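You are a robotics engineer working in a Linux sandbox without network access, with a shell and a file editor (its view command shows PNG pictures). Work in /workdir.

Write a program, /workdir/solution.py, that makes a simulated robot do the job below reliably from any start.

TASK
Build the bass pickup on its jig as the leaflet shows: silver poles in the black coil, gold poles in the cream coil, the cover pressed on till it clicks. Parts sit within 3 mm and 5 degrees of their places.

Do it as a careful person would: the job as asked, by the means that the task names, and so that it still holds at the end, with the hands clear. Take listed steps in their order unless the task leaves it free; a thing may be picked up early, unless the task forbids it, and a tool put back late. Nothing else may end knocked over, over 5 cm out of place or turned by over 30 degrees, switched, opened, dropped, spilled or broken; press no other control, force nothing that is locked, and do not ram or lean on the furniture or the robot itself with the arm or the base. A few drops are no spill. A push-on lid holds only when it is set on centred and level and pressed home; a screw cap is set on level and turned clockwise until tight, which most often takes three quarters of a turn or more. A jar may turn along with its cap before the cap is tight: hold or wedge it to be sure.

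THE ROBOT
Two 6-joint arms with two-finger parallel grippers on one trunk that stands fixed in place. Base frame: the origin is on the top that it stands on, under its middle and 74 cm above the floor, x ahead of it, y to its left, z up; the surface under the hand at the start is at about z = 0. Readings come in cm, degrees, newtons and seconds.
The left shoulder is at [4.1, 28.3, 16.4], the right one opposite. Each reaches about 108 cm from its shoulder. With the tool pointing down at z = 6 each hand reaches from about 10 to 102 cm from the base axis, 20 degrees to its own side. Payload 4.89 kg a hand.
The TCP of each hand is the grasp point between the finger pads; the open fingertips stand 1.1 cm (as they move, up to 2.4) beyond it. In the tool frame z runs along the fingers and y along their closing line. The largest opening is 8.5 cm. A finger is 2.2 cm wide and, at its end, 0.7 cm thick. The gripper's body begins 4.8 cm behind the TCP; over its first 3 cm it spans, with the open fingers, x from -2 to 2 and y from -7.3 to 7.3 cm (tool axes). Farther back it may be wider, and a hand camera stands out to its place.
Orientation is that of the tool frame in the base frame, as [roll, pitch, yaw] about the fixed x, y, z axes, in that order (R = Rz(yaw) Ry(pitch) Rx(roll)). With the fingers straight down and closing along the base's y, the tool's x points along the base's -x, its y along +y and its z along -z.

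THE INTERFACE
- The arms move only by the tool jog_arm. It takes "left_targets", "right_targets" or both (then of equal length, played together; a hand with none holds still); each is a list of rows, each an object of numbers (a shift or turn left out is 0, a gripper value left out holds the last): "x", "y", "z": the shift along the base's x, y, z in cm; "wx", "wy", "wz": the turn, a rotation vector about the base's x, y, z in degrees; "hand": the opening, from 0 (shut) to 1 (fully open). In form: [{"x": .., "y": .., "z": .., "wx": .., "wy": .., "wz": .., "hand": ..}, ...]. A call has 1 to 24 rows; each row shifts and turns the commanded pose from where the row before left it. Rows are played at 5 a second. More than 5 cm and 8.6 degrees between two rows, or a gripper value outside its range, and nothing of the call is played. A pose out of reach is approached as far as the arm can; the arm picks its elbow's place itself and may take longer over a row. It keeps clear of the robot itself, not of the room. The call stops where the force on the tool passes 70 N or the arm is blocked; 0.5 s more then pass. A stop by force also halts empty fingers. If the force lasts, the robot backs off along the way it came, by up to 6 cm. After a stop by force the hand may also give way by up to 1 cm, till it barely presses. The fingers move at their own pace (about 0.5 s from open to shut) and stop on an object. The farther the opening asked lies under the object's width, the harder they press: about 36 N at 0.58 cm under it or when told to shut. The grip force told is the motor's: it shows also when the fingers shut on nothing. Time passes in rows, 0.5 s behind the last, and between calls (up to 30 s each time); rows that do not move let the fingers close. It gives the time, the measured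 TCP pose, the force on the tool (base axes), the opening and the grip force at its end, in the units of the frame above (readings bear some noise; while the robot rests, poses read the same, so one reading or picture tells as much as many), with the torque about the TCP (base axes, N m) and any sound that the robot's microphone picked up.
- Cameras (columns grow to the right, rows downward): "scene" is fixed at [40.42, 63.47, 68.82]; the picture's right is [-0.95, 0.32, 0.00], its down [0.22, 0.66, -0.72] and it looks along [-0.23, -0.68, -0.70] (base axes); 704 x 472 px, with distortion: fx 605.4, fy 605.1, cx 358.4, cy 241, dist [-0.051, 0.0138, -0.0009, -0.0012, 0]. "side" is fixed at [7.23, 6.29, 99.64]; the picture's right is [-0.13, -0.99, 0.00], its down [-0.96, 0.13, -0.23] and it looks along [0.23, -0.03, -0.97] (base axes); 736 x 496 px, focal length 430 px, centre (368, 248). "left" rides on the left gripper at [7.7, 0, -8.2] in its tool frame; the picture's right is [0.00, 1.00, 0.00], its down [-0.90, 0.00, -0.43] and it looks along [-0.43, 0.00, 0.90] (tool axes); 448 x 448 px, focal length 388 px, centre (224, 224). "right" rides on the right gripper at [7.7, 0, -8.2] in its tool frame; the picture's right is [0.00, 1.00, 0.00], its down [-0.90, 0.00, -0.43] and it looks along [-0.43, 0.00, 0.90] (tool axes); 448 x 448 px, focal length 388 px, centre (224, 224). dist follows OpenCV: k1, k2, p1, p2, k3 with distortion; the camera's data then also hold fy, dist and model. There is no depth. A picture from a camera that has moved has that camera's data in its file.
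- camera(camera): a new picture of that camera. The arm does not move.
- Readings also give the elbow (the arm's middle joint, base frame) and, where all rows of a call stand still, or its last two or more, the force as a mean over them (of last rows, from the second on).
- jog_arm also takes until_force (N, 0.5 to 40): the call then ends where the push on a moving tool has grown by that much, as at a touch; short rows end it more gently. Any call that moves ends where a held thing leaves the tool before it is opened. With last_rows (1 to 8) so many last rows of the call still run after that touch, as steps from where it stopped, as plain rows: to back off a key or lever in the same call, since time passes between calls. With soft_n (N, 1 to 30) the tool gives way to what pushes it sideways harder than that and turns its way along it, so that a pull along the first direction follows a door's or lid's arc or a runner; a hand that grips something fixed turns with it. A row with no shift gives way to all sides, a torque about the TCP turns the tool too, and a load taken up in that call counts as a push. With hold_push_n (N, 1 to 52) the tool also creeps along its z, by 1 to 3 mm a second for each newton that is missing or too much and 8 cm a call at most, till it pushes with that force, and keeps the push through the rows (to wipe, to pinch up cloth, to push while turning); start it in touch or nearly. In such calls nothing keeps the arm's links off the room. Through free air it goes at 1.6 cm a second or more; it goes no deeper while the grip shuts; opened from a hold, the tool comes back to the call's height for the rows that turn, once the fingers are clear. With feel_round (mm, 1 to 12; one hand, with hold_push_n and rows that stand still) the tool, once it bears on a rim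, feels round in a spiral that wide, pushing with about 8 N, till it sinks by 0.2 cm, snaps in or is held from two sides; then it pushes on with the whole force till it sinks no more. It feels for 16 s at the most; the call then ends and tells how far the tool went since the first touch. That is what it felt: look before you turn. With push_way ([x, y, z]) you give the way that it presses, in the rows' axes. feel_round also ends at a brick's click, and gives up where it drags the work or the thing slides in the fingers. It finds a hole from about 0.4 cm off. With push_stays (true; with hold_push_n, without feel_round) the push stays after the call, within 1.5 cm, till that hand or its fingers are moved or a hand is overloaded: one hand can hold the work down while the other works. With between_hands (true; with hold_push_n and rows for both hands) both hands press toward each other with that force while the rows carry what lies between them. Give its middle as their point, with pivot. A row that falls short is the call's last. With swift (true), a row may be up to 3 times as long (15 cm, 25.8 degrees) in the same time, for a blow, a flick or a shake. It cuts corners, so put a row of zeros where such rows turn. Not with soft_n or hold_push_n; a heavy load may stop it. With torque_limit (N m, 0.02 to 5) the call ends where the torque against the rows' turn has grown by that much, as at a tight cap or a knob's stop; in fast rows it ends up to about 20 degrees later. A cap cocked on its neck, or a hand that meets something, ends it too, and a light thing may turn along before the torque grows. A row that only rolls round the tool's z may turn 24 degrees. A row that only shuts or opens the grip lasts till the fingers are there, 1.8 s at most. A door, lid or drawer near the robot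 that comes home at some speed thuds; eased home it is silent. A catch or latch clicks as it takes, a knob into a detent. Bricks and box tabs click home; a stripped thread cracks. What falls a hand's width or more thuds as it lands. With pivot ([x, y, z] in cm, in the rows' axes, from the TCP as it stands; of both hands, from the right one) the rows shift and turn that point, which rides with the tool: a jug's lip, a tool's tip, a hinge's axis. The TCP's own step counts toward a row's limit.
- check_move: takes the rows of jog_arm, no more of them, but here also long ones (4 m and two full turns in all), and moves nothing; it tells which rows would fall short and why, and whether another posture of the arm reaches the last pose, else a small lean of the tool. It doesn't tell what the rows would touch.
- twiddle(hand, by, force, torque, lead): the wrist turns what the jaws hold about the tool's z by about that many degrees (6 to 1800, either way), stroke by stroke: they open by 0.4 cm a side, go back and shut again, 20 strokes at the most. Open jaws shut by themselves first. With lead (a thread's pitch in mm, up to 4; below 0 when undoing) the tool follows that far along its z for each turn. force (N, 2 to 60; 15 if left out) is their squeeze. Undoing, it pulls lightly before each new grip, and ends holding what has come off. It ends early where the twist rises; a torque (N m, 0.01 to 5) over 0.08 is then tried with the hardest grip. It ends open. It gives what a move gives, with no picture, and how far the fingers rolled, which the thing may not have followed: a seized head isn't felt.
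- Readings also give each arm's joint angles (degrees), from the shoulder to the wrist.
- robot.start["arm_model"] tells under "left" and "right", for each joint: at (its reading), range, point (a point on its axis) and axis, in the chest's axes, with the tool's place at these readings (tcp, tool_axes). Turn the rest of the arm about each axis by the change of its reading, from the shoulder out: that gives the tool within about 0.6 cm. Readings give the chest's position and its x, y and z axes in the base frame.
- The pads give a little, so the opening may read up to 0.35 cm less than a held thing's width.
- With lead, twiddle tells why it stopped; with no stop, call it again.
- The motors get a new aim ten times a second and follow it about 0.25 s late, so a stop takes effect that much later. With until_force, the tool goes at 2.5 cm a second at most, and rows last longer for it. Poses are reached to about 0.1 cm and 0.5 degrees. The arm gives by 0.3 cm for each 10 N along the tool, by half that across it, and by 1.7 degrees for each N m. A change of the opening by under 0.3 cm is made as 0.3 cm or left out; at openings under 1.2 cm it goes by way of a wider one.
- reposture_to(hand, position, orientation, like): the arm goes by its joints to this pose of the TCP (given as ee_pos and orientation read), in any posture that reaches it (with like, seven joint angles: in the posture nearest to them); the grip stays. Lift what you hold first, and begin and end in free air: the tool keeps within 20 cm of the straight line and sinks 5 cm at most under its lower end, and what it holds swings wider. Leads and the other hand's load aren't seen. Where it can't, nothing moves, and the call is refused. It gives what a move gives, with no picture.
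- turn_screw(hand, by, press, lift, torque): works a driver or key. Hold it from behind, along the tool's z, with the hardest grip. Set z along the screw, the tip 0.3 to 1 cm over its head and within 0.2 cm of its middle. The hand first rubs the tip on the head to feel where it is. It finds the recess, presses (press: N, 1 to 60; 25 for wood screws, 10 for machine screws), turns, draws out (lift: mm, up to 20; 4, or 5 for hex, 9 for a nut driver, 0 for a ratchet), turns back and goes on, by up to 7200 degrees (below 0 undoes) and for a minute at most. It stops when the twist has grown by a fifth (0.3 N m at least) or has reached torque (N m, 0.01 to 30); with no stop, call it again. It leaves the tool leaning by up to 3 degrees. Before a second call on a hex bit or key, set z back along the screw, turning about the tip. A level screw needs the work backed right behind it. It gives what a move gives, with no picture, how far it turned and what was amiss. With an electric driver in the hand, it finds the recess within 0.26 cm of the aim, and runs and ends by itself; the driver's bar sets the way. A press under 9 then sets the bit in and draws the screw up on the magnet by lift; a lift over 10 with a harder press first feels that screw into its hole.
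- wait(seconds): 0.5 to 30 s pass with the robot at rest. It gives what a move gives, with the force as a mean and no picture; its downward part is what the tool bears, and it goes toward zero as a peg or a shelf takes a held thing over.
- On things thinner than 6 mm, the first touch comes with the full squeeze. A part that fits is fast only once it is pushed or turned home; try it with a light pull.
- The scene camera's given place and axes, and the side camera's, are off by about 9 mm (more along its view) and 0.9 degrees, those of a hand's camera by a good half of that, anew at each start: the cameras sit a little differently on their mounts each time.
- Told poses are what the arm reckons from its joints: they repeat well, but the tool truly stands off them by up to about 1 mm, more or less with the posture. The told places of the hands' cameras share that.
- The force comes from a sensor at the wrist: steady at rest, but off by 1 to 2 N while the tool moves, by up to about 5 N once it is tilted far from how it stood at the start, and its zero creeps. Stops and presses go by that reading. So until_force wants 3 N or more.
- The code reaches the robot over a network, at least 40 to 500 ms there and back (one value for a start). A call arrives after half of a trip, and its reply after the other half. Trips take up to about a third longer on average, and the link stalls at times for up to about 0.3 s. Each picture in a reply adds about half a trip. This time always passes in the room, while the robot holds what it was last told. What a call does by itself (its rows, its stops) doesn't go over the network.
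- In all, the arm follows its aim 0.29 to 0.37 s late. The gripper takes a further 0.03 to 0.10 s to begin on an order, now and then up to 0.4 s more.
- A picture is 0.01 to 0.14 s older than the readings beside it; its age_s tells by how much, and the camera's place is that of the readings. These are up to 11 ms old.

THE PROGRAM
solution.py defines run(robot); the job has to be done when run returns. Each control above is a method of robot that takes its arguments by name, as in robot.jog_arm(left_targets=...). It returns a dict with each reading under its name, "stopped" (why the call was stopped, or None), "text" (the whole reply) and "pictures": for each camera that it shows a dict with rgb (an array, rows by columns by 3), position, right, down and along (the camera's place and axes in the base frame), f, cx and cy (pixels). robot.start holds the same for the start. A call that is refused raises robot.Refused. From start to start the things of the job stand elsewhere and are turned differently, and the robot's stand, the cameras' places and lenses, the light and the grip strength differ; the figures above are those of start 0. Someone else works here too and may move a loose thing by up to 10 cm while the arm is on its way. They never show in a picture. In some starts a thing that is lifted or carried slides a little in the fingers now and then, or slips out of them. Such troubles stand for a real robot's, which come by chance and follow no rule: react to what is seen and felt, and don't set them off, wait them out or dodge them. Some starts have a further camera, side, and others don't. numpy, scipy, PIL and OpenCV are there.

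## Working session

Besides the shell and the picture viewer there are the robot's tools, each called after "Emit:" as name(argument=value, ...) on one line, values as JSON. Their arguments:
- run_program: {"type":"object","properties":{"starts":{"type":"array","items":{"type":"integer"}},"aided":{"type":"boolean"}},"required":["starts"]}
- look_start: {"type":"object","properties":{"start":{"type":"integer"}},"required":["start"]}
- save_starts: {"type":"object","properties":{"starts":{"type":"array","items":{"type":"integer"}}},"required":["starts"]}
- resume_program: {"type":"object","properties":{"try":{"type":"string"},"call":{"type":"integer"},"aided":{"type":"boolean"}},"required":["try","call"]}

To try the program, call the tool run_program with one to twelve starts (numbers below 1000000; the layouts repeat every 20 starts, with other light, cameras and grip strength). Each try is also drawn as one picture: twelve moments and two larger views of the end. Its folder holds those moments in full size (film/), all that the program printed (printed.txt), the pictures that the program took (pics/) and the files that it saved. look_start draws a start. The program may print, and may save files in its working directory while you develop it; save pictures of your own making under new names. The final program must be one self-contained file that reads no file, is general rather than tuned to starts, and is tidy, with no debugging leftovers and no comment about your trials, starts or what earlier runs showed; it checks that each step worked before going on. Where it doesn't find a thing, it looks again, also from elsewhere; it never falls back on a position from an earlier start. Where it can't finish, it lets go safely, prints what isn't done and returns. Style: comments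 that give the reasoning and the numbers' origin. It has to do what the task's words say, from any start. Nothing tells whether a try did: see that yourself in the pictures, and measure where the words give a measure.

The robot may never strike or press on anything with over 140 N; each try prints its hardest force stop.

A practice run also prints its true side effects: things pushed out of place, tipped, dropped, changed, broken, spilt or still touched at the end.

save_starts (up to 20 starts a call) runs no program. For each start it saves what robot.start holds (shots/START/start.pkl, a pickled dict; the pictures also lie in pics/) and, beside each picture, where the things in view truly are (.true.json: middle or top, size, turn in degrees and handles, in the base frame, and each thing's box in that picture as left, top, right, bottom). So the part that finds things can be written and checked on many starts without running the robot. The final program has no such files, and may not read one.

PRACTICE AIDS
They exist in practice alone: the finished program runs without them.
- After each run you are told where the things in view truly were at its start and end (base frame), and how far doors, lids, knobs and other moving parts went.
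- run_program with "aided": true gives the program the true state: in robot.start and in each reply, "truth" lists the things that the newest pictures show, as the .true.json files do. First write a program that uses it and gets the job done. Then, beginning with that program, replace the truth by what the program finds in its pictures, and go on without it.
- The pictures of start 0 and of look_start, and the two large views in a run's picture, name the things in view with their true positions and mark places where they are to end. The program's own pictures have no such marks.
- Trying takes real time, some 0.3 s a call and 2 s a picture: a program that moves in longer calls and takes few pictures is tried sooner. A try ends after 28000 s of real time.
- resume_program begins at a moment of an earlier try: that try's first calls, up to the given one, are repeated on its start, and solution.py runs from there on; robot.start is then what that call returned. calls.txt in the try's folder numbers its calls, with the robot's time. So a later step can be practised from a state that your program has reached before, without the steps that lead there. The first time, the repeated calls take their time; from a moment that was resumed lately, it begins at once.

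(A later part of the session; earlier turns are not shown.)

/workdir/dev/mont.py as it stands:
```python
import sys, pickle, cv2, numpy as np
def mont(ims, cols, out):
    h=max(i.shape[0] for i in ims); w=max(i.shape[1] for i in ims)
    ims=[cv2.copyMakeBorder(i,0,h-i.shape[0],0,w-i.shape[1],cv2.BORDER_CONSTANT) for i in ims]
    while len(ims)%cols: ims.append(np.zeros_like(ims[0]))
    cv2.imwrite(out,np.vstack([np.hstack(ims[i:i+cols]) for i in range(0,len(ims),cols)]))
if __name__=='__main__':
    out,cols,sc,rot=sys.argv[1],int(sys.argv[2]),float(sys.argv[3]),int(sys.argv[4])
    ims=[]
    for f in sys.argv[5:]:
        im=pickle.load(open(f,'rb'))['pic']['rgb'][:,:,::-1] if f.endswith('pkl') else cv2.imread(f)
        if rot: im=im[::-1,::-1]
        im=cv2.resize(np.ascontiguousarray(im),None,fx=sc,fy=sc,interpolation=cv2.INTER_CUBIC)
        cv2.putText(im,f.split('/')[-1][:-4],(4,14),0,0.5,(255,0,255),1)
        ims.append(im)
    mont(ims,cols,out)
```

View /workdir/view/a.png

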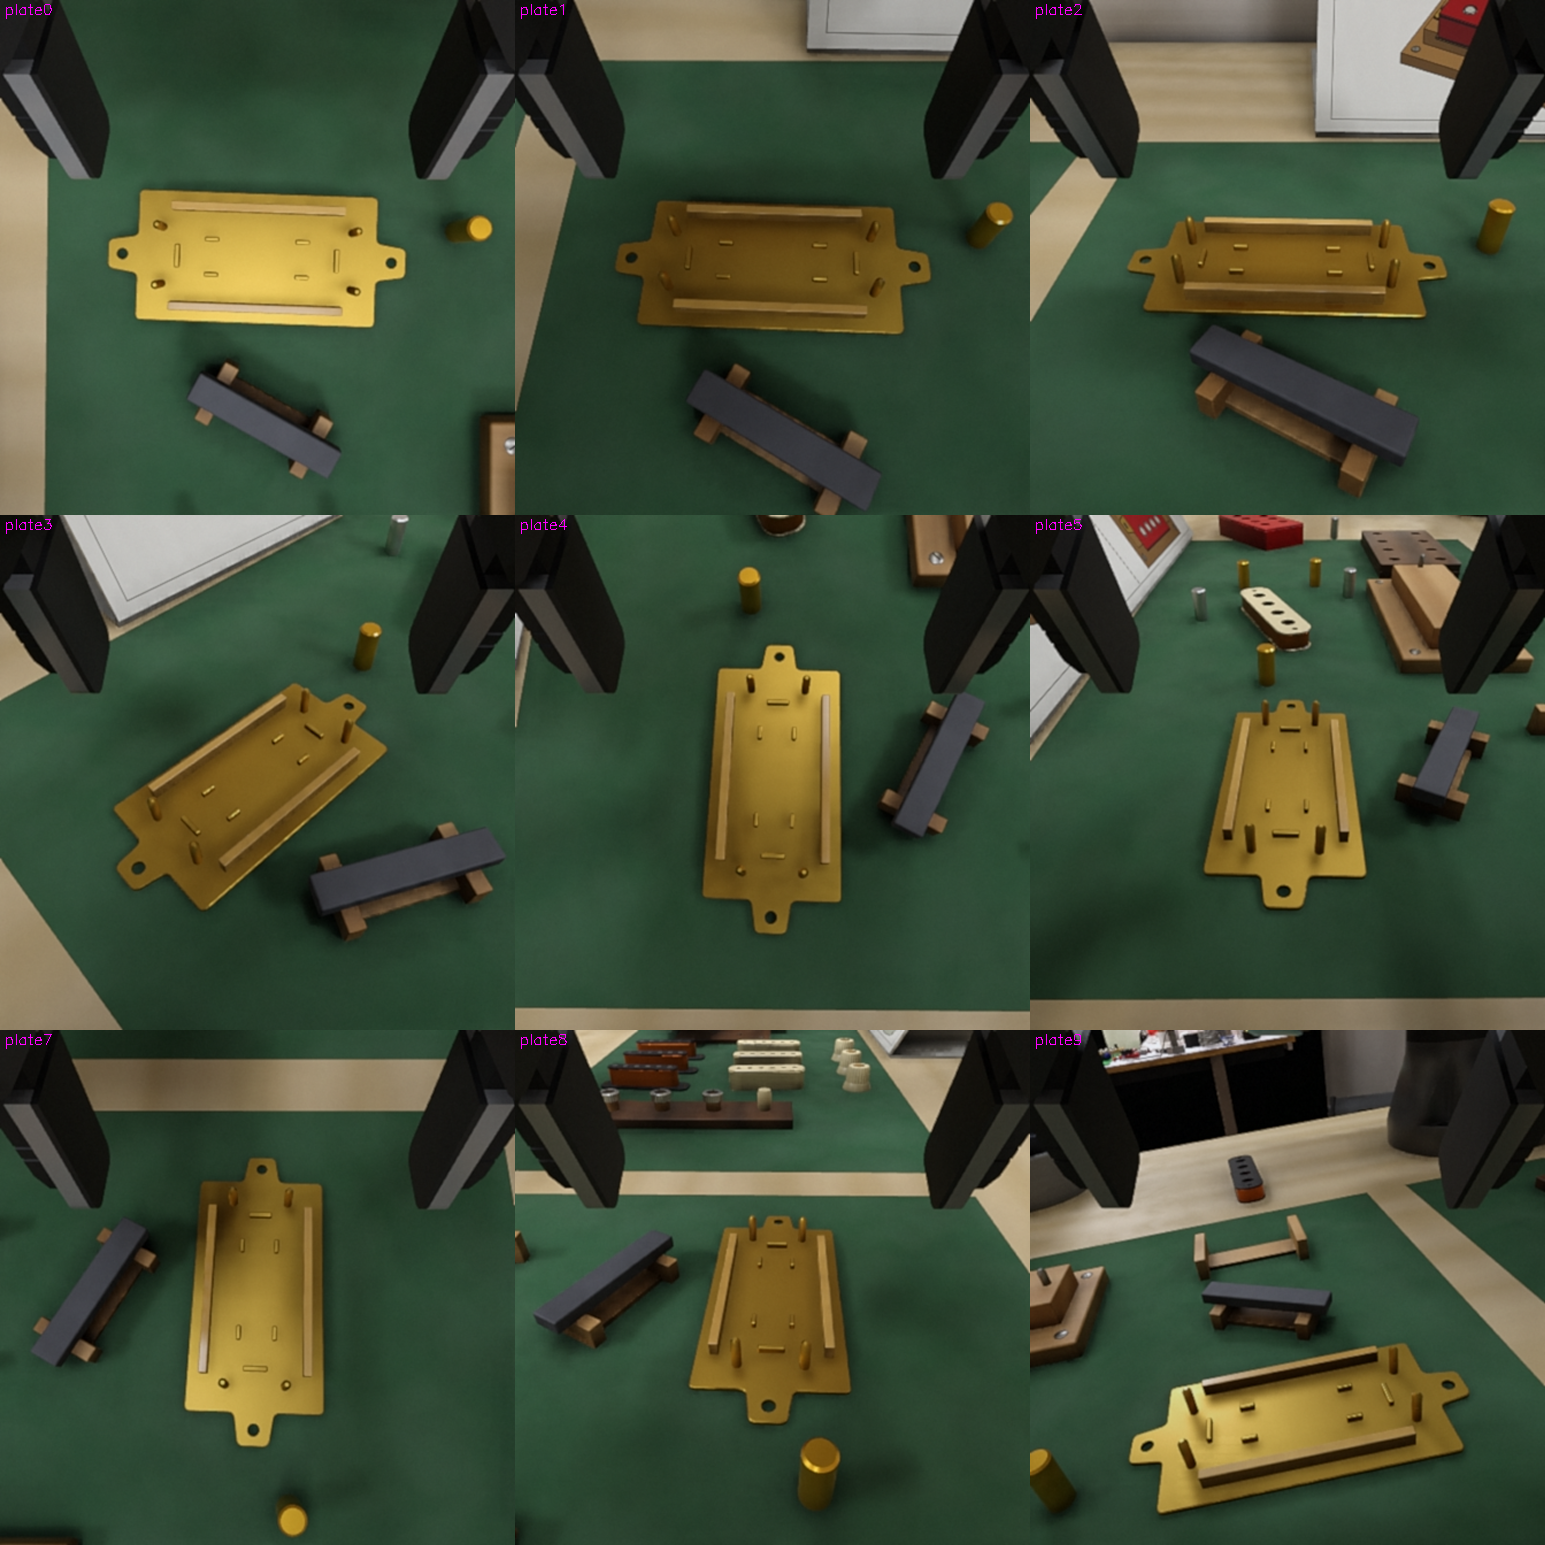

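View /workdir/view/b.png

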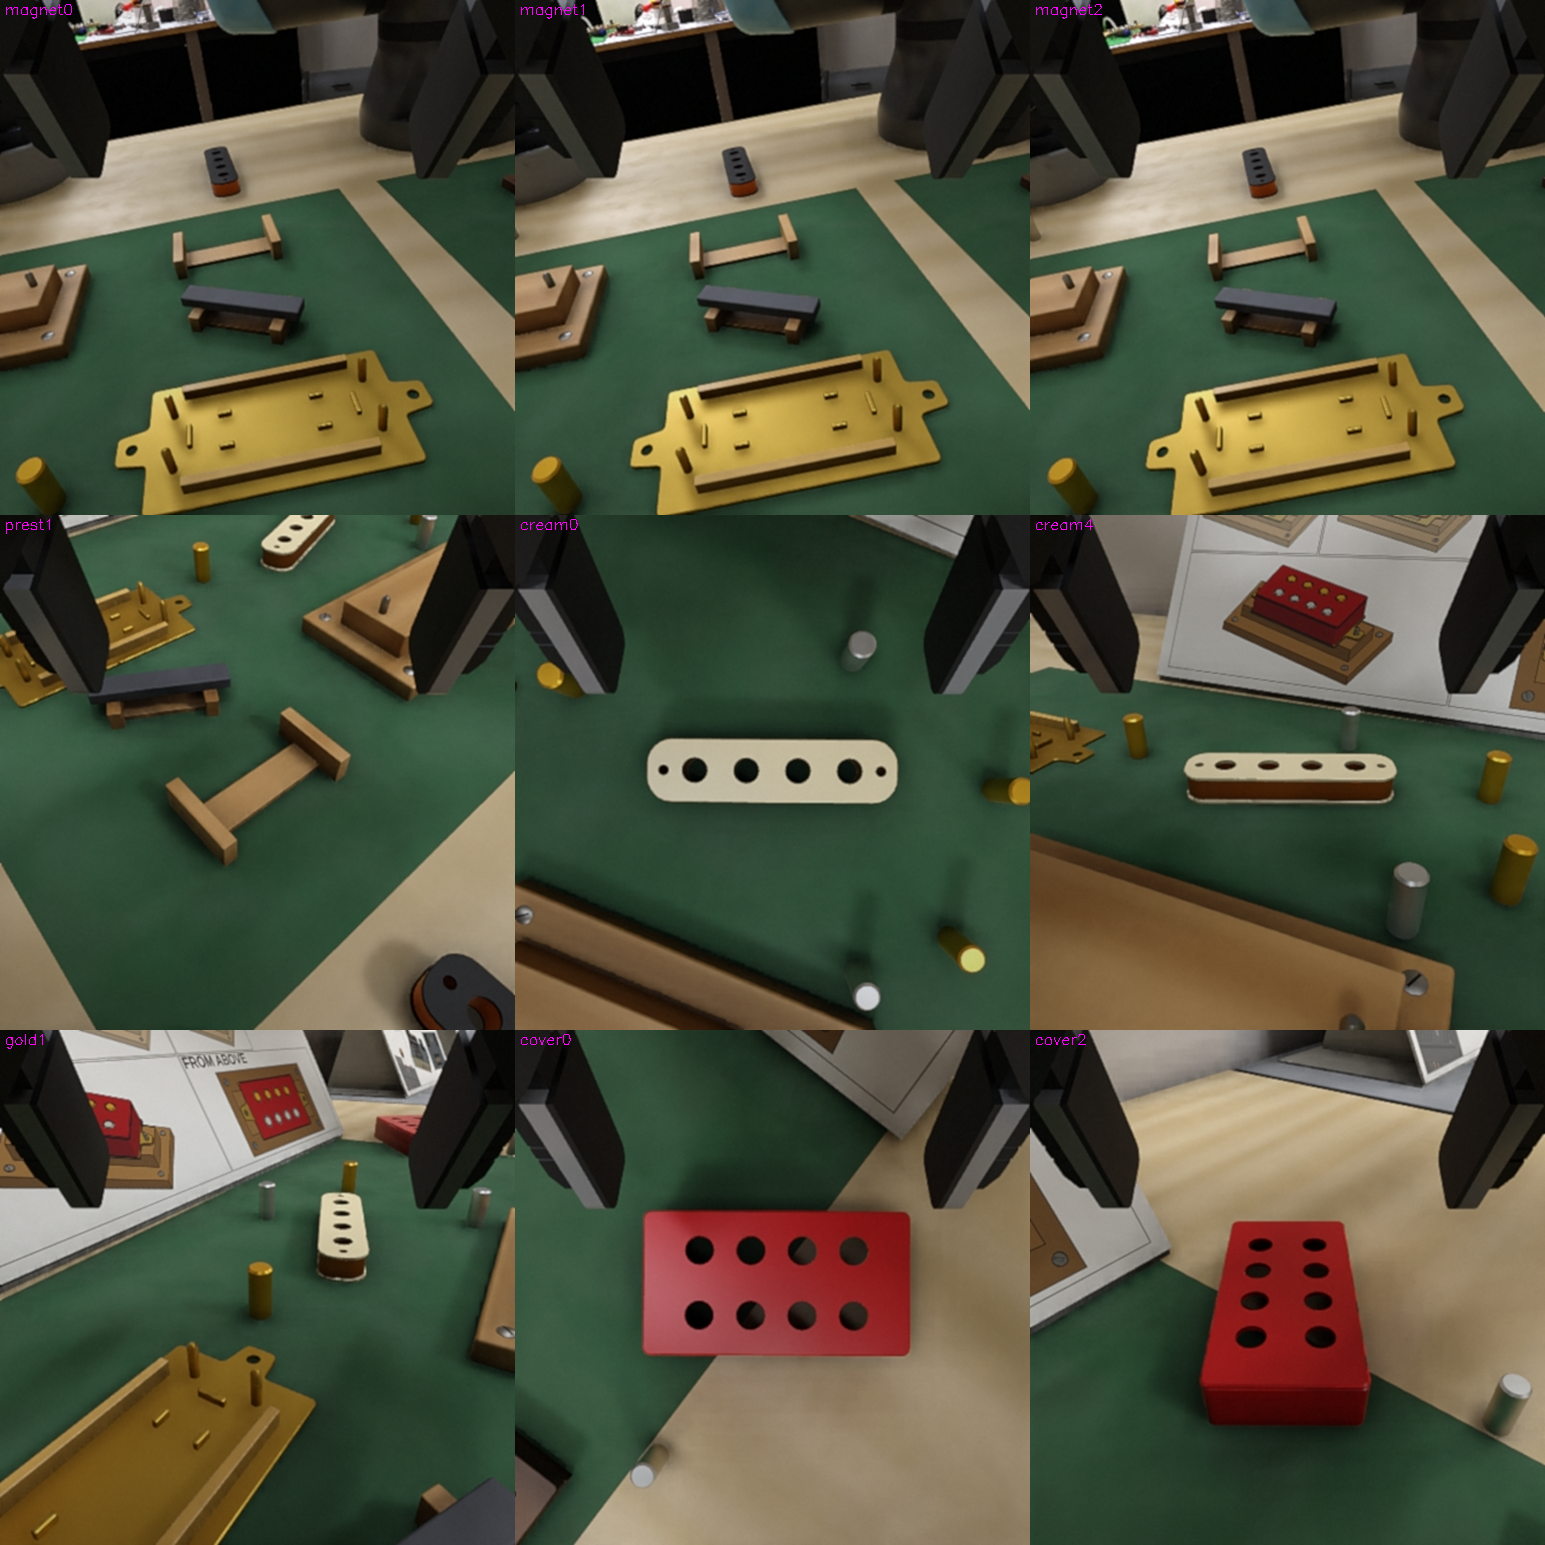

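View /workdir/view/c.png

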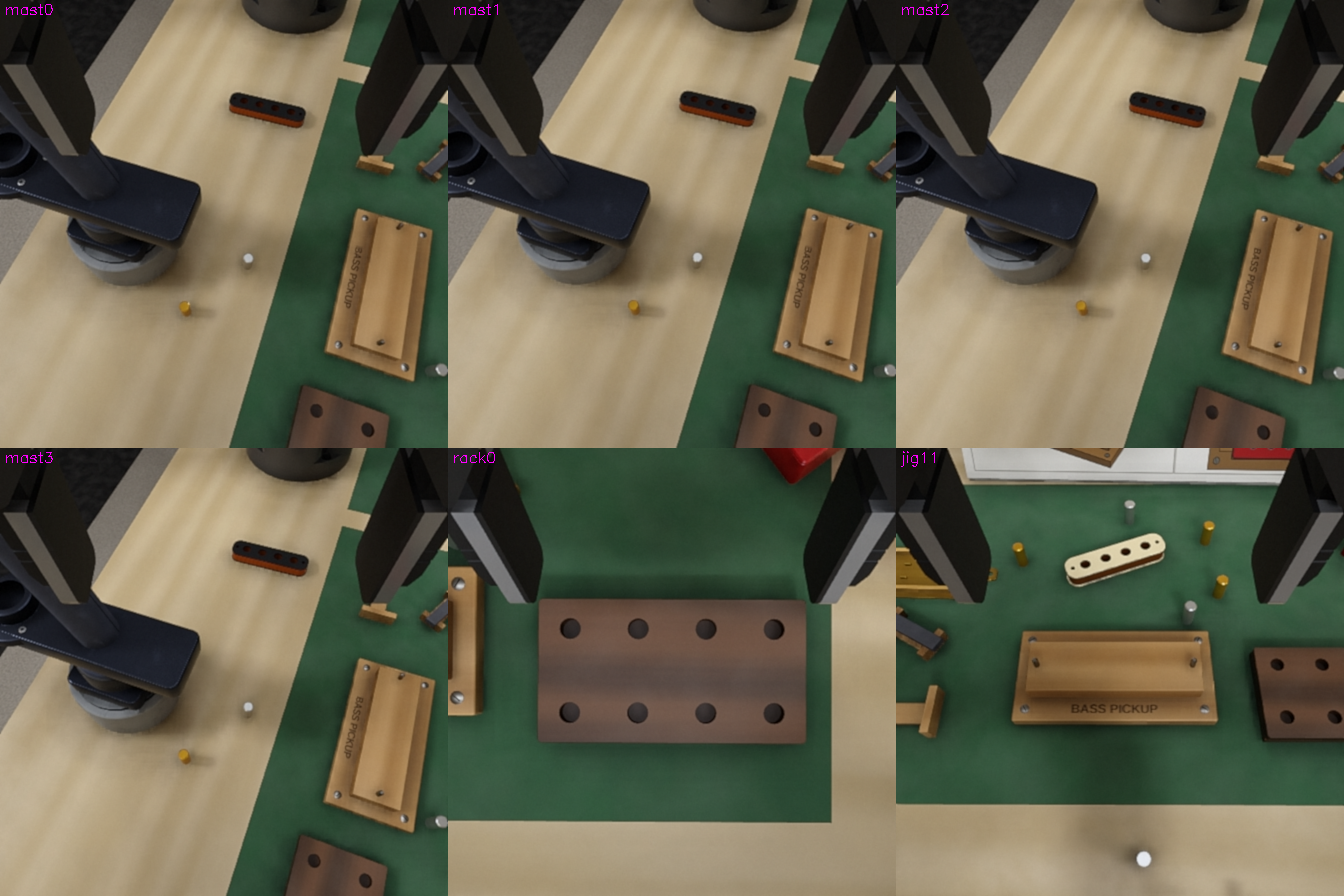

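```bash
cd /workdir; cat > dev/ortho.py <<'E'
import pickle, cv2, numpy as np, sys
sys.path.insert(0,'/workdir/dev')
from mont import mont
def load(f): return pickle.load(open(f,'rb'))['pic']
def proj(pic,X):
    R=np.c_[pic['right'],pic['down'],pic['along']]
    c=(X-pic['position'])@R
    return c[...,:2]/c[...,2:]*pic['f']+[pic['cx']-.5,pic['cy']-.5]
def crop(pic,X,r,sc):
    u,v=proj(pic,np.array(X,float)); 
    im=cv2.getRectSubPix(np.ascontiguousarray(pic['rgb'][:,:,::-1]),(2*r,2*r),(float(round(u))+.5,float(round(v))+.5))
    return cv2.resize(im[::-1,::-1],None,fx=sc,fy=sc,interpolation=cv2.INTER_CUBIC)
if __name__=='__main__':
    R='runs/003_start5/'; Q='runs/002_start0/'
    ims=[crop(load(R+'jig2.pkl'),[24.5,-3,2.5],36,5),crop(load(R+'jig5.pkl'),[24.5,8,2.5],36,5),crop(load(Q+'jig2.pkl'),[24.5,-3,2.5],36,5),crop(load(R+'jig0.pkl'),[24.5,-3,2.5],36,5),
    crop(load(R+'plate2.pkl'),[35.2,24,.5],36,5),crop(load(R+'plate9.pkl'),[36,16,.5],36,5),crop(load(R+'cream4.pkl'),[37.5,0,1],36,5),crop(load(R+'gold1.pkl'),[36.4,11.5,1.1],36,5)]
    mont(ims,4,'view/a.png')
E
python3 dev/ortho.py; python3 - <<'E'
import pickle, numpy as np, glob
from scipy.spatial.transform import Rotation as Rot
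for f in sorted(glob.glob('runs/003_start5/*.pkl')):
    d=pickle.load(open(f,'rb'))
    R=Rot.from_matrix(d['R']@np.diag([-1,1,-1])).as_euler('ZYX',degrees=True)
    print(f.split('/')[-1][:-4], d['p'].round(1), R.round(0),end=' | ')
E
```

```text
cover0 [ 40.9 -21.2   7.3] [37. 25.  0.] | cover1 [ 38.2 -23.4   8.3] [ 37. -10.  -0.] | cover2 [ 36.7 -21.1   8.6] [-53. -25.   0.] | cover3 [ 38.3 -20.6   8.7] [-90. -25.   0.] | cover4 [ 34.2 -23.2   9. ] [  0. -30.  -0.] | cream0 [39.3  4.2  6.3] [22. 25.  0.] | cream1 [36.   2.9  7.2] [ 22. -10.  -0.] | cream2 [35.2  5.4  7.6] [-68. -25.   0.] | cream3 [35.7 -0.1  7.4] [ 80. -30.  -0.] | cream4 [31.   1.1  8. ] [ 22. -35.  -0.] | gold0 [39.8 11.4  6.6] [-0. 25. -0.] | gold1 [34.6 14.7  7.2] [-60. -35.   1.] | jig0 [27.8  2.5 10.3] [-0. 25. -0.] | jig1 [24.4  2.5 10. ] [-0.  0. -0.] | jig10 [25.   1.7 12. ] [127.  -4.  -1.] | jig11 [20.2  2.5 19. ] [0. 0. 0.] | jig2 [21.1  2.5  9.2] [ -0. -25.   0.] | jig3 [23.4  3.4  9.9] [-45. -10.   0.] | jig4 [24.6  1.4 10.8] [-90.  10.  -0.] | jig5 [24.5  6.6  9.9] [-90. -25.   0.] | jig6 [23.5  1.3  9.9] [ 45. -10.  -0.] | jig7 [24.5  3.6 10.8] [90. 10.  0.] | jig8 [24.5 -1.7  9.9] [ 90. -25.   0.] | jig9 [25.   1.7 11. ] [127.  -4.  -1.] | magnet0 [35.2 21.1 11.9] [166. -31.   9.] | magnet1 [35.3 21.2 11.9] [166. -31.  10.] | magnet2 [35.2 21.3 12. ] [167. -31.  10.] | magnet3 [27.8 18.5  7.4] [ 60. -20.  -0.] | mast0 [11.5 -4.2 27.6] [109.  -0.  -0.] | mast1 [11.6 -4.1 27.7] [109.   0.   0.] | mast2 [11.8 -4.1 27.6] [110.   0.   1.] | mast3 [11.9 -4.  27.7] [110.   0.   1.] | plate0 [38.6 20.   7.7] [ 0. 25. -0.] | plate1 [35.7 20.   7.6] [0. 0. 0.] | plate2 [32.6 19.9  7.1] [  0. -25.   0.] | plate3 [34.6 20.6  7.6] [-45. -10.  -0.] | plate4 [35.2 18.6  8.4] [-90.  10.   0.] | plate5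 [35.2 23.4  7.7] [-90. -25.   0.] | plate6 [34.5 19.3  7.5] [ 45. -10.  -0.] | plate7 [35.2 21.4  8.4] [90. 10. -0.] | plate8 [35.2 16.6  7.7] [ 90. -25.  -0.] | plate9 [35.2 21.   9.8] [165. -31.   9.] | prest0 [25.2 19.5  7.3] [-0. 25.  0.] | prest1 [21.2 20.4  8.3] [-41. -12.  -2.] | prest2 [21.4 21.3 10.3] [-58. -18.  -3.] | rack0 [ 26.6 -14.5   9.3] [ 0. 25. -0.] | rack1 [ 20.5 -14.5   9.5] [ -0. -15.   0.] | rack2 [ 21.9 -12.2   9.4] [-60. -15.   0.] | 
```

View /workdir/view/a.png

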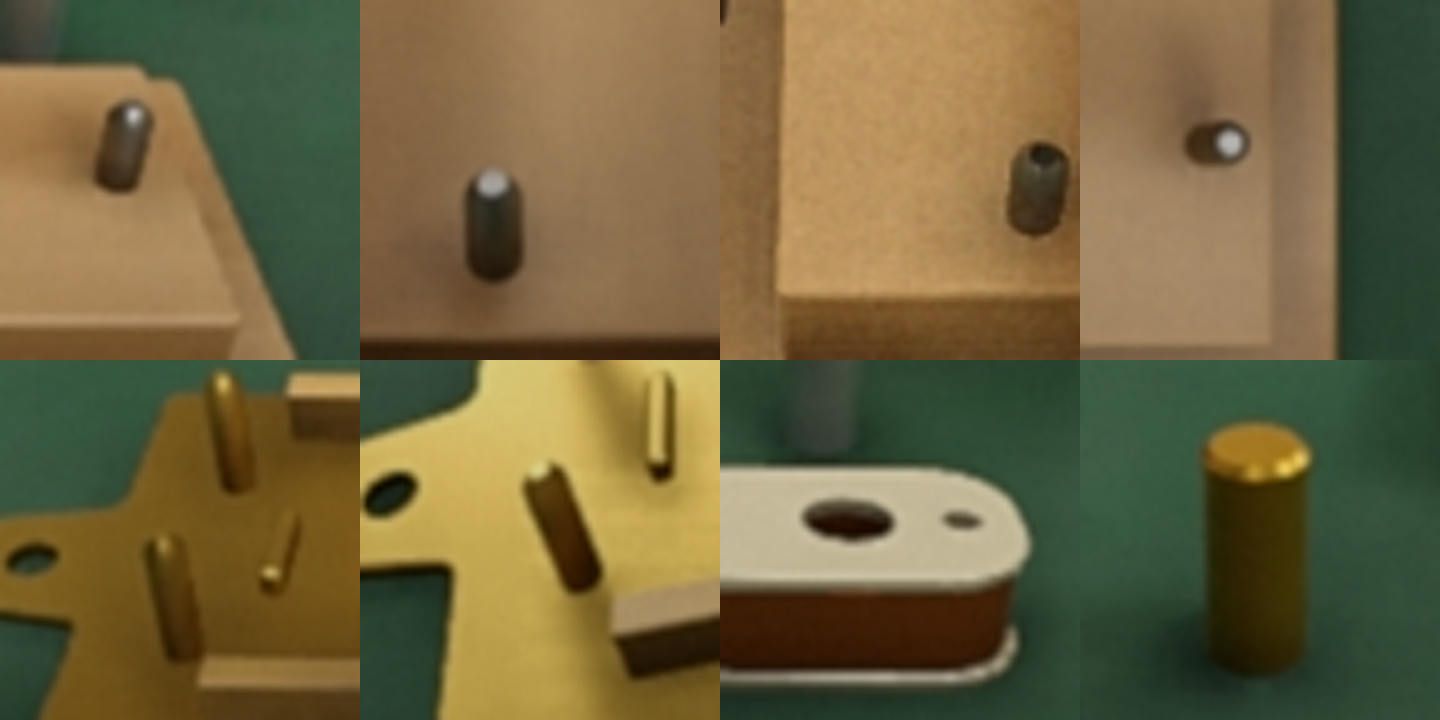

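```bash
cd /workdir; cat > dev/geo.py <<'E'
import pickle, cv2, numpy as np, sys
from scipy.spatial.transform import Rotation as Rot
sys.path.insert(0,'/workdir/dev')
from mont import mont
UP=np.array([0,0,1.])
def seg(a,b,na,nb,n):
    a,b=np.array(a,float),np.array(b,float); t=(np.arange(n)+.5)/n
    T=(b-a)/np.linalg.norm(b-a)
    return np.c_[a+t[:,None]*(b-a),np.tile(T,(n,1)),np.tile(na,(n,1)),np.tile(nb,(n,1))]
def arc(c,r,n,a0=0,a1=360,top=True,side=True):
    a=np.radians(a0+(a1-a0)*(np.arange(n)+.5)/n); N=np.c_[np.cos(a),np.sin(a),0*a]; U=np.tile(UP,(n,1))
    return np.c_[np.array(c)+r*N,np.c_[-N[:,1],N[:,0],0*a],U if top else N,N if side else U]
def rect(hx,hy,z,r,nx,ny,top=True,c=(0,0),nc=0,m=None):
    m=r if m is None else m
    E=[]
    for s in (1,-1):
        E.append(seg([c[0]-hx+m,c[1]+s*hy,z],[c[0]+hx-m,c[1]+s*hy,z],UP if top else [0,s,0],[0,s,0],nx))
        if ny: E.append(seg([c[0]+s*hx,c[1]-hy+m,z],[c[0]+s*hx,c[1]+hy-m,z],UP if top else [s,0,0],[s,0,0],ny))
    if nc:
        for k,(sx,sy) in enumerate([(1,1),(-1,1),(-1,-1),(1,-1)]):
            E.append(arc([c[0]+sx*(hx-r),c[1]+sy*(hy-r),z],r,nc,90*k,90*k+90,top))
    return np.vstack(E)
def post(c,z0,z1,r,eye,n):
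    d=eye[:2]-np.array(c); L=np.linalg.norm(d); d=d/L; q=np.array([-d[1],d[0]]); k=min(r/L,.99)
    return np.vstack([seg(np.r_[c+r*(k*d+s*np.sqrt(1-k*k)*q),z0],np.r_[c+r*(k*d+s*np.sqrt(1-k*k)*q),z1],np.r_[d,0],np.r_[d,0],n) for s in (1,-1)])
def hidden(P,eye,boxes):
    h=np.zeros(len(P),bool); d=eye-P; d=np.where(abs(d)<1e-9,1e-9,d)
    for lo,hi in boxes:
        t0=(np.array(lo)+.03-P)/d; t1=(np.array(hi)-.03-P)/d
        a=np.minimum(t0,t1).max(1); b=np.maximum(t0,t1).min(1)
        h|=(a<b)&(b>0)&(a<1)
    return h
class V:
    def __init__(s,f):
        d=pickle.load(open(f,'rb')); p=d['pic']; s.name=f
        s.rgb=p['rgb']; s.R=np.c_[p['right'],p['down'],p['along']]; s.R=Rot.from_matrix(s.R).as_matrix(); s.p=np.array(p['position']); s.f=p['f']; s.c=np.array([p['cx']-.5,p['cy']-.5])
        s.im=cv2.GaussianBlur(s.rgb.astype(np.float32),(0,0),.6)
    def cam(s,he):
        return s.R@Rot.from_rotvec(he[3:6]).as_matrix(), s.p+s.R@he[:3]
    def proj(s,X,he):
        R,p=s.cam(he); c=(X-p)@R; return c[:,:2]/c[:,2:]*s.f*(1+he[6])+s.c
def search(v,u,n,r):
    S=np.arange(-r-1,r+1.01,.5); t=np.c_[-n[:,1],n[:,0]]
    prof=0
    for k in (-1,0,1):
        q=(u+k*t)[:,None,:]+S[None,:,None]*n[:,None,:]
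        prof=prof+cv2.remap(v.im,q[...,0].astype(np.float32),q[...,1].astype(np.float32),cv2.INTER_CUBIC,borderMode=cv2.BORDER_REPLICATE)/3
    g=np.linalg.norm(prof[:,2:]-prof[:,:-2],axis=2); S=S[1:-1]
    pk=(g[:,1:-1]>=g[:,:-2])&(g[:,1:-1]>g[:,2:])&(g[:,1:-1]>3)
    sc=np.where(pk,np.minimum(g[:,1:-1],25)*np.exp(-.5*(S[1:-1]/(.6*r))**2),0)
    j=sc.argmax(1)+1; i=np.arange(len(u)); a,b,c=g[i,j-1],g[i,j],g[i,j+1]
    return S[j]+.25*(a-c)/np.minimum(a-2*b+c,-1e-6), (sc.max(1)>0)
def fit(views,build,par,free,radii=(12,10,8,6,4,3,2,2,2),draw=None,prior={}):
    def geom(par,v):
        he=np.array([par[k] for k in HE]); R=Rot.from_euler('ZYX',[par['yaw'],par.get('pitch',0),par.get('roll',0)],degrees=True).as_matrix(); o=np.array([par['x'],par['y'],par['z']])
        eye=(v.cam(he)[1]-o)@R; E,boxes=build(par,eye)
        return he,R,o,eye,E,boxes
    p0=dict(par)
    for r in radii:
        obs=[]
        for v in views:
            he,R,o,eye,E,boxes=geom(par,v); d=eye-E[:,:3]; d/=np.linalg.norm(d,axis=1)[:,None]
            u=v.proj(E[:,:3]@R.T+o,he); t=v.proj((E[:,:3]+.01*E[:,3:6])@R.T+o,he)-u; L=np.linalg.norm(t,axis=1); t/=L[:,None]+1e-9; n=np.c_[-t[:,1],t[:,0]]
            vis=(np.maximum((d*E[:,6:9]).sum(1),(d*E[:,9:12]).sum(1))>.15)&~hidden(E[:,:3],eye,boxes)&(u>3).all(1)&(u<444).all(1)&(L>.05)&~((u[:,1]>285)&(abs(u[:,0]-224)>110))
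            s,ok=search(v,u,n,r); ok&=vis
            obs.append((ok,u+s[:,None]*n,n,u,vis))
        def res(par):
            out=[]
            for v,(ok,q,n,_,_) in zip(views,obs):
                he,R,o,eye,E,_=geom(par,v); out.append(((v.proj(E[:,:3]@R.T+o,he)-q)*n).sum(1)[ok])
            return np.concatenate(out)
        r0=res(par); J=np.array([(res({**par,k:par[k]+1e-4})-r0)/1e-4 for k in free]).T
        dx=np.zeros(len(free)); lam=np.array([1/prior.get(k,1e3)**2 for k in free]); e0=np.array([par[k]-p0[k] for k in free])
        for it in range(8):
            e=r0+J@dx; w=1/(1+(e/max(.35,r/5))**2)
            H=J.T@(J*w[:,None])+np.diag(lam); dx=-np.linalg.solve(H,J.T@(w*r0)+lam*e0)
        par={**par,**{k:par[k]+d for k,d in zip(free,dx)}}
    print('med',np.median(abs(e)).round(3),'n',len(e),{k:round(float(par[k]),4 if k[0]=='w' or k=='df' else 3) for k in free})
    if draw:
        ims=[]
        for v,(ok,q,n,u,vis) in list(zip(views,obs))[:6]:
            lo=np.maximum(u[vis].min(0)-10,0).astype(int); hi=np.minimum(u[vis].max(0)+10,448).astype(int); sc=500/max(hi-lo)
            im=cv2.resize(np.ascontiguousarray(v.rgb[lo[1]:hi[1],lo[0]:hi[0],::-1]),None,fx=sc,fy=sc,interpolation=cv2.INTER_CUBIC)
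            for a,b,o_ in zip(u[vis],q[vis],ok[vis]):
                cv2.circle(im,tuple(np.round(((a-lo+.5)*sc-.5)*16).astype(int)),16,(255,255,0) if o_ and np.linalg.norm(a-b)<.7 else (255,0,255),-1,cv2.LINE_AA,4)
            ims.append(im)
        mont(ims,3,draw)
    return par
HE=['tx','ty','tz','wx','wy','wz','df']
def jig(p,eye):
    E=[rect(p['bx'],p['by'],p['bz'],.3,30,14),rect(p['bx'],p['by'],0,.3,30,14,False),rect(p['kx'],p['ky'],p['kz'],.2,30,10)]
    for s in (1,-1):
        E.append(post(np.array([s*p['px'],0]),p['kz']+.1,p['pz']-.2,p['pr'],eye,4))
        E.append(arc([s*p['px'],0,p['pz']],p['pt'],8))
        for t in (1,-1): E.append(arc([s*p['sx'],t*p['sy'],p['sz']],p['sr'],10))
    return np.vstack(E),[([-p['kx'],-p['ky'],0],[p['kx'],p['ky'],p['kz']]),([-p['bx'],-p['by'],0],[p['bx'],p['by'],p['bz']])]
E
cat > dev/m1.py <<'E'
from geo import *
R='/workdir/runs/003_start5/'
def ortho(v,c,z,he,w=10,h=6,res=.025):
    Y,X=np.meshgrid(c[1]-np.arange(-w,w,res),c[0]-np.arange(-h,h,res))
    u=v.proj(np.c_[X.ravel(),Y.ravel(),np.full(X.size,z)],he).astype(np.float32)
    im=cv2.remap(np.ascontiguousarray(v.rgb[:,:,::-1]),u[:,0].reshape(X.shape),u[:,1].reshape(X.shape),cv2.INTER_CUBIC)
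    for k in range(0,im.shape[1],40): im[::4,k]=255
    for k in range(0,im.shape[0],40): im[k,::4]=255
    return im
he=np.zeros(7)
mont([ortho(V(R+'jig0.pkl'),[24.5,2.5],2.2,he,9,5),ortho(V(R+'jig5.pkl'),[24.5,2.5],2.2,he,9,5),ortho(V(R+'jig8.pkl'),[24.5,2.5],2.2,he,9,5),ortho(V(R+'jig2.pkl'),[24.5,2.5],2.2,he,9,5)],2,'/workdir/view/a.png')
E
cd dev; python3 m1.py
```

```text
(no output)
```

View /workdir/view/a.png

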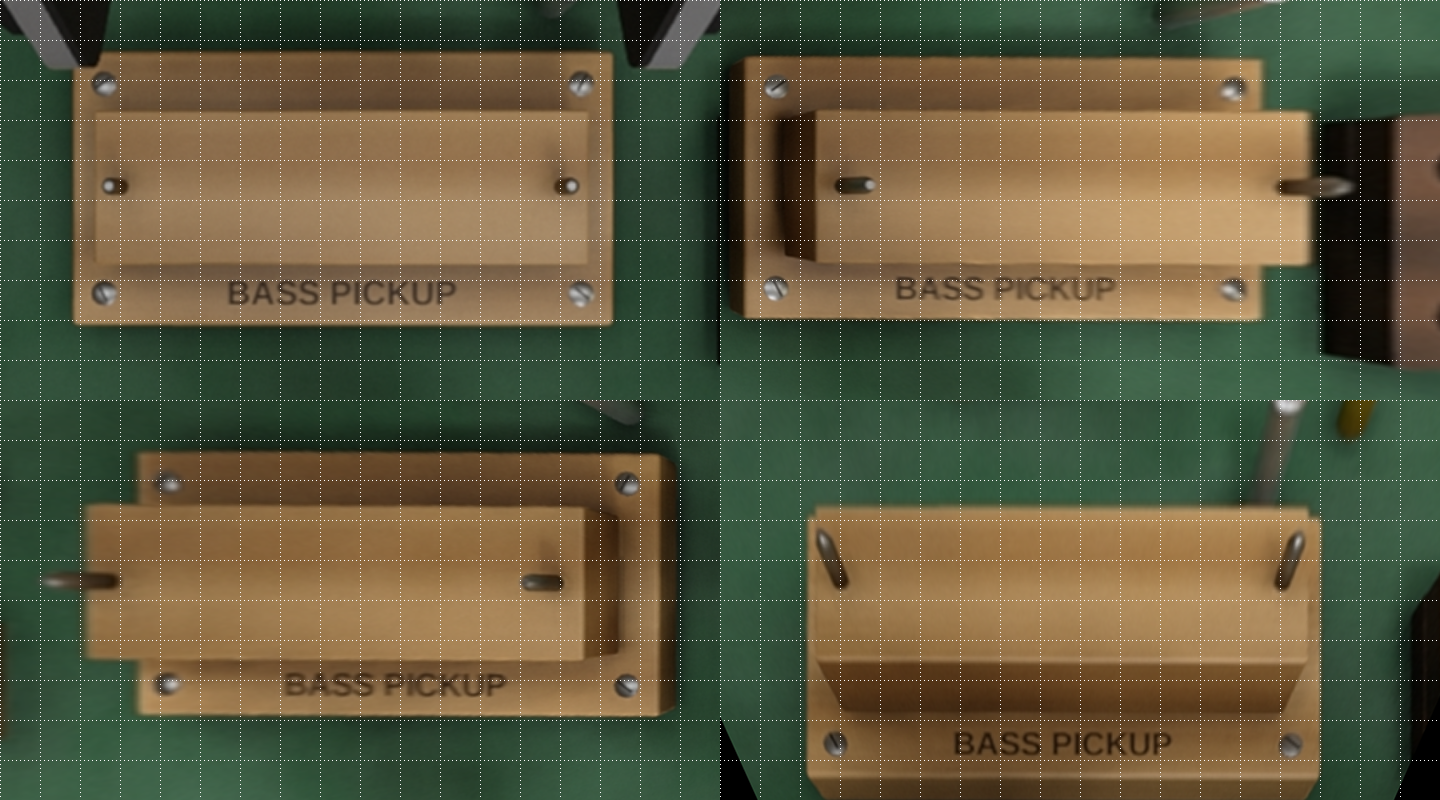

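```bash
cd /workdir/dev; cat > m1.py <<'E'
from geo import *
R='/workdir/runs/003_start5/'
vs=[V(R+f'jig{k}.pkl') for k in (0,2,3,5,8,9,1,4,6,7,11)]
par=dict(x=24.8,y=3.0,z=0,yaw=-90,bx=7.2,by=3.65,bz=1.0,kx=6.2,ky=1.9,kz=2.3,px=5.5,pz=3.2,pr=.2,pt=.1,sx=6.4,sy=2.8,sz=1.05,sr=.33,**{k:0. for k in HE})
pose=['x','y','yaw']
par=fit(vs,jig,par,pose+HE[:6])
par=fit(vs,jig,par,pose+HE[:6]+['bx','by','bz','kx','ky','kz','sx','sy','px'])
par=fit(vs,jig,par,pose+HE[:6]+['bx','by','bz','kx','ky','kz','sx','sy','px','sz','sr','pz','pr','pt','z'],radii=(4,3,2,2,2),draw='/workdir/view/a.png')
pickle.dump(par,open('jigpar.pkl','wb'))
fit(vs,jig,par,pose+HE+['bx','by','bz','kx','ky','kz','sx','sy','px','sz','sr','pz','pr','pt','z','pitch','roll'][:-2],radii=(2,2,2))
for v in vs: fit([v],jig,par,['x','y','z','yaw'],radii=(2,2,2))
E
time python3 m1.py
```

```text
med 0.446 n 2649 {'x': 24.872, 'y': 3.053, 'yaw': -89.91, 'tx': -0.056, 'ty': 0.02, 'tz': -0.121, 'wx': -0.0022, 'wy': 0.0064, 'wz': -0.002}
med 0.243 n 2662 {'x': 24.888, 'y': 3.054, 'yaw': -89.949, 'tx': -0.034, 'ty': 0.045, 'tz': -0.82, 'wx': -0.0007, 'wy': 0.0048, 'wz': -0.0018, 'bx': 7.504, 'by': 3.797, 'bz': 0.896, 'kx': 6.386, 'ky': 1.994, 'kz': 2.306, 'sx': 6.605, 'sy': 2.9, 'px': 5.713}
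med 0.221 n 2658 {'x': 24.886, 'y': 3.058, 'yaw': -89.945, 'tx': -0.041, 'ty': 0.048, 'tz': -0.789, 'wx': -0.0004, 'wy': 0.0052, 'wz': -0.0017, 'bx': 7.495, 'by': 3.797, 'bz': 0.846, 'kx': 6.38, 'ky': 1.991, 'kz': 2.26, 'sx': 6.605, 'sy': 2.902, 'px': 5.699, 'sz': 0.949, 'sr': 0.339, 'pz': 3.204, 'pr': 0.213, 'pt': 0.104, 'z': 0.041}
med 0.217 n 2660 {'x': 24.883, 'y': 3.05, 'yaw': -89.961, 'tx': -0.041, 'ty': 0.046, 'tz': -0.758, 'wx': -0.0005, 'wy': 0.0051, 'wz': -0.0015, 'df': 0.0111, 'bx': 7.407, 'by': 3.749, 'bz': 0.832, 'kx': 6.306, 'ky': 1.967, 'kz': 2.235, 'sx': 6.525, 'sy': 2.866, 'px': 5.633, 'sz': 0.936, 'sr': 0.335, 'pz': 3.168, 'pr': 0.211, 'pt': 0.102, 'z': 0.056}
med 0.187 n 221 {'x': 24.893, 'y': 3.061, 'z': 0.025, 'yaw': -89.91}
med 0.271 n 218 {'x': 24.844, 'y': 3.048, 'z': 0.059, 'yaw': -90.004}
med 0.108 n 255 {'x': 24.893, 'y': 3.052, 'z': 0.041, 'yaw': -89.956}
med 0.173 n 245 {'x': 24.899, 'y': 2.996, 'z': 0.007, 'yaw': -89.983}
med 0.148 n 246 {'x': 24.891, 'y': 3.049, 'z': 0.068, 'yaw': -89.919}
med 0.212 n 231 {'x': 24.89, 'y': 3.059, 'z': 0.047, 'yaw': -89.938}
med 0.098 n 262 {'x': 24.885, 'y': 3.079, 'z': 0.043, 'yaw': -89.934}
med 0.138 n 231 {'x': 24.858, 'y': 3.068, 'z': 0.024, 'yaw': -89.952}
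med 0.134 n 256 {'x': 24.87, 'y': 3.046, 'z': 0.069, 'yaw': -89.972}
med 0.125 n 228 {'x': 24.886, 'y': 3.03, 'z': 0.037, 'yaw': -89.919}
med 0.112 n 266 {'x': 24.878, 'y': 3.065, 'z': 0.049, 'yaw': -89.957}
real	0m4.670s
user	0m5.631s
sys	0m0.052s
```

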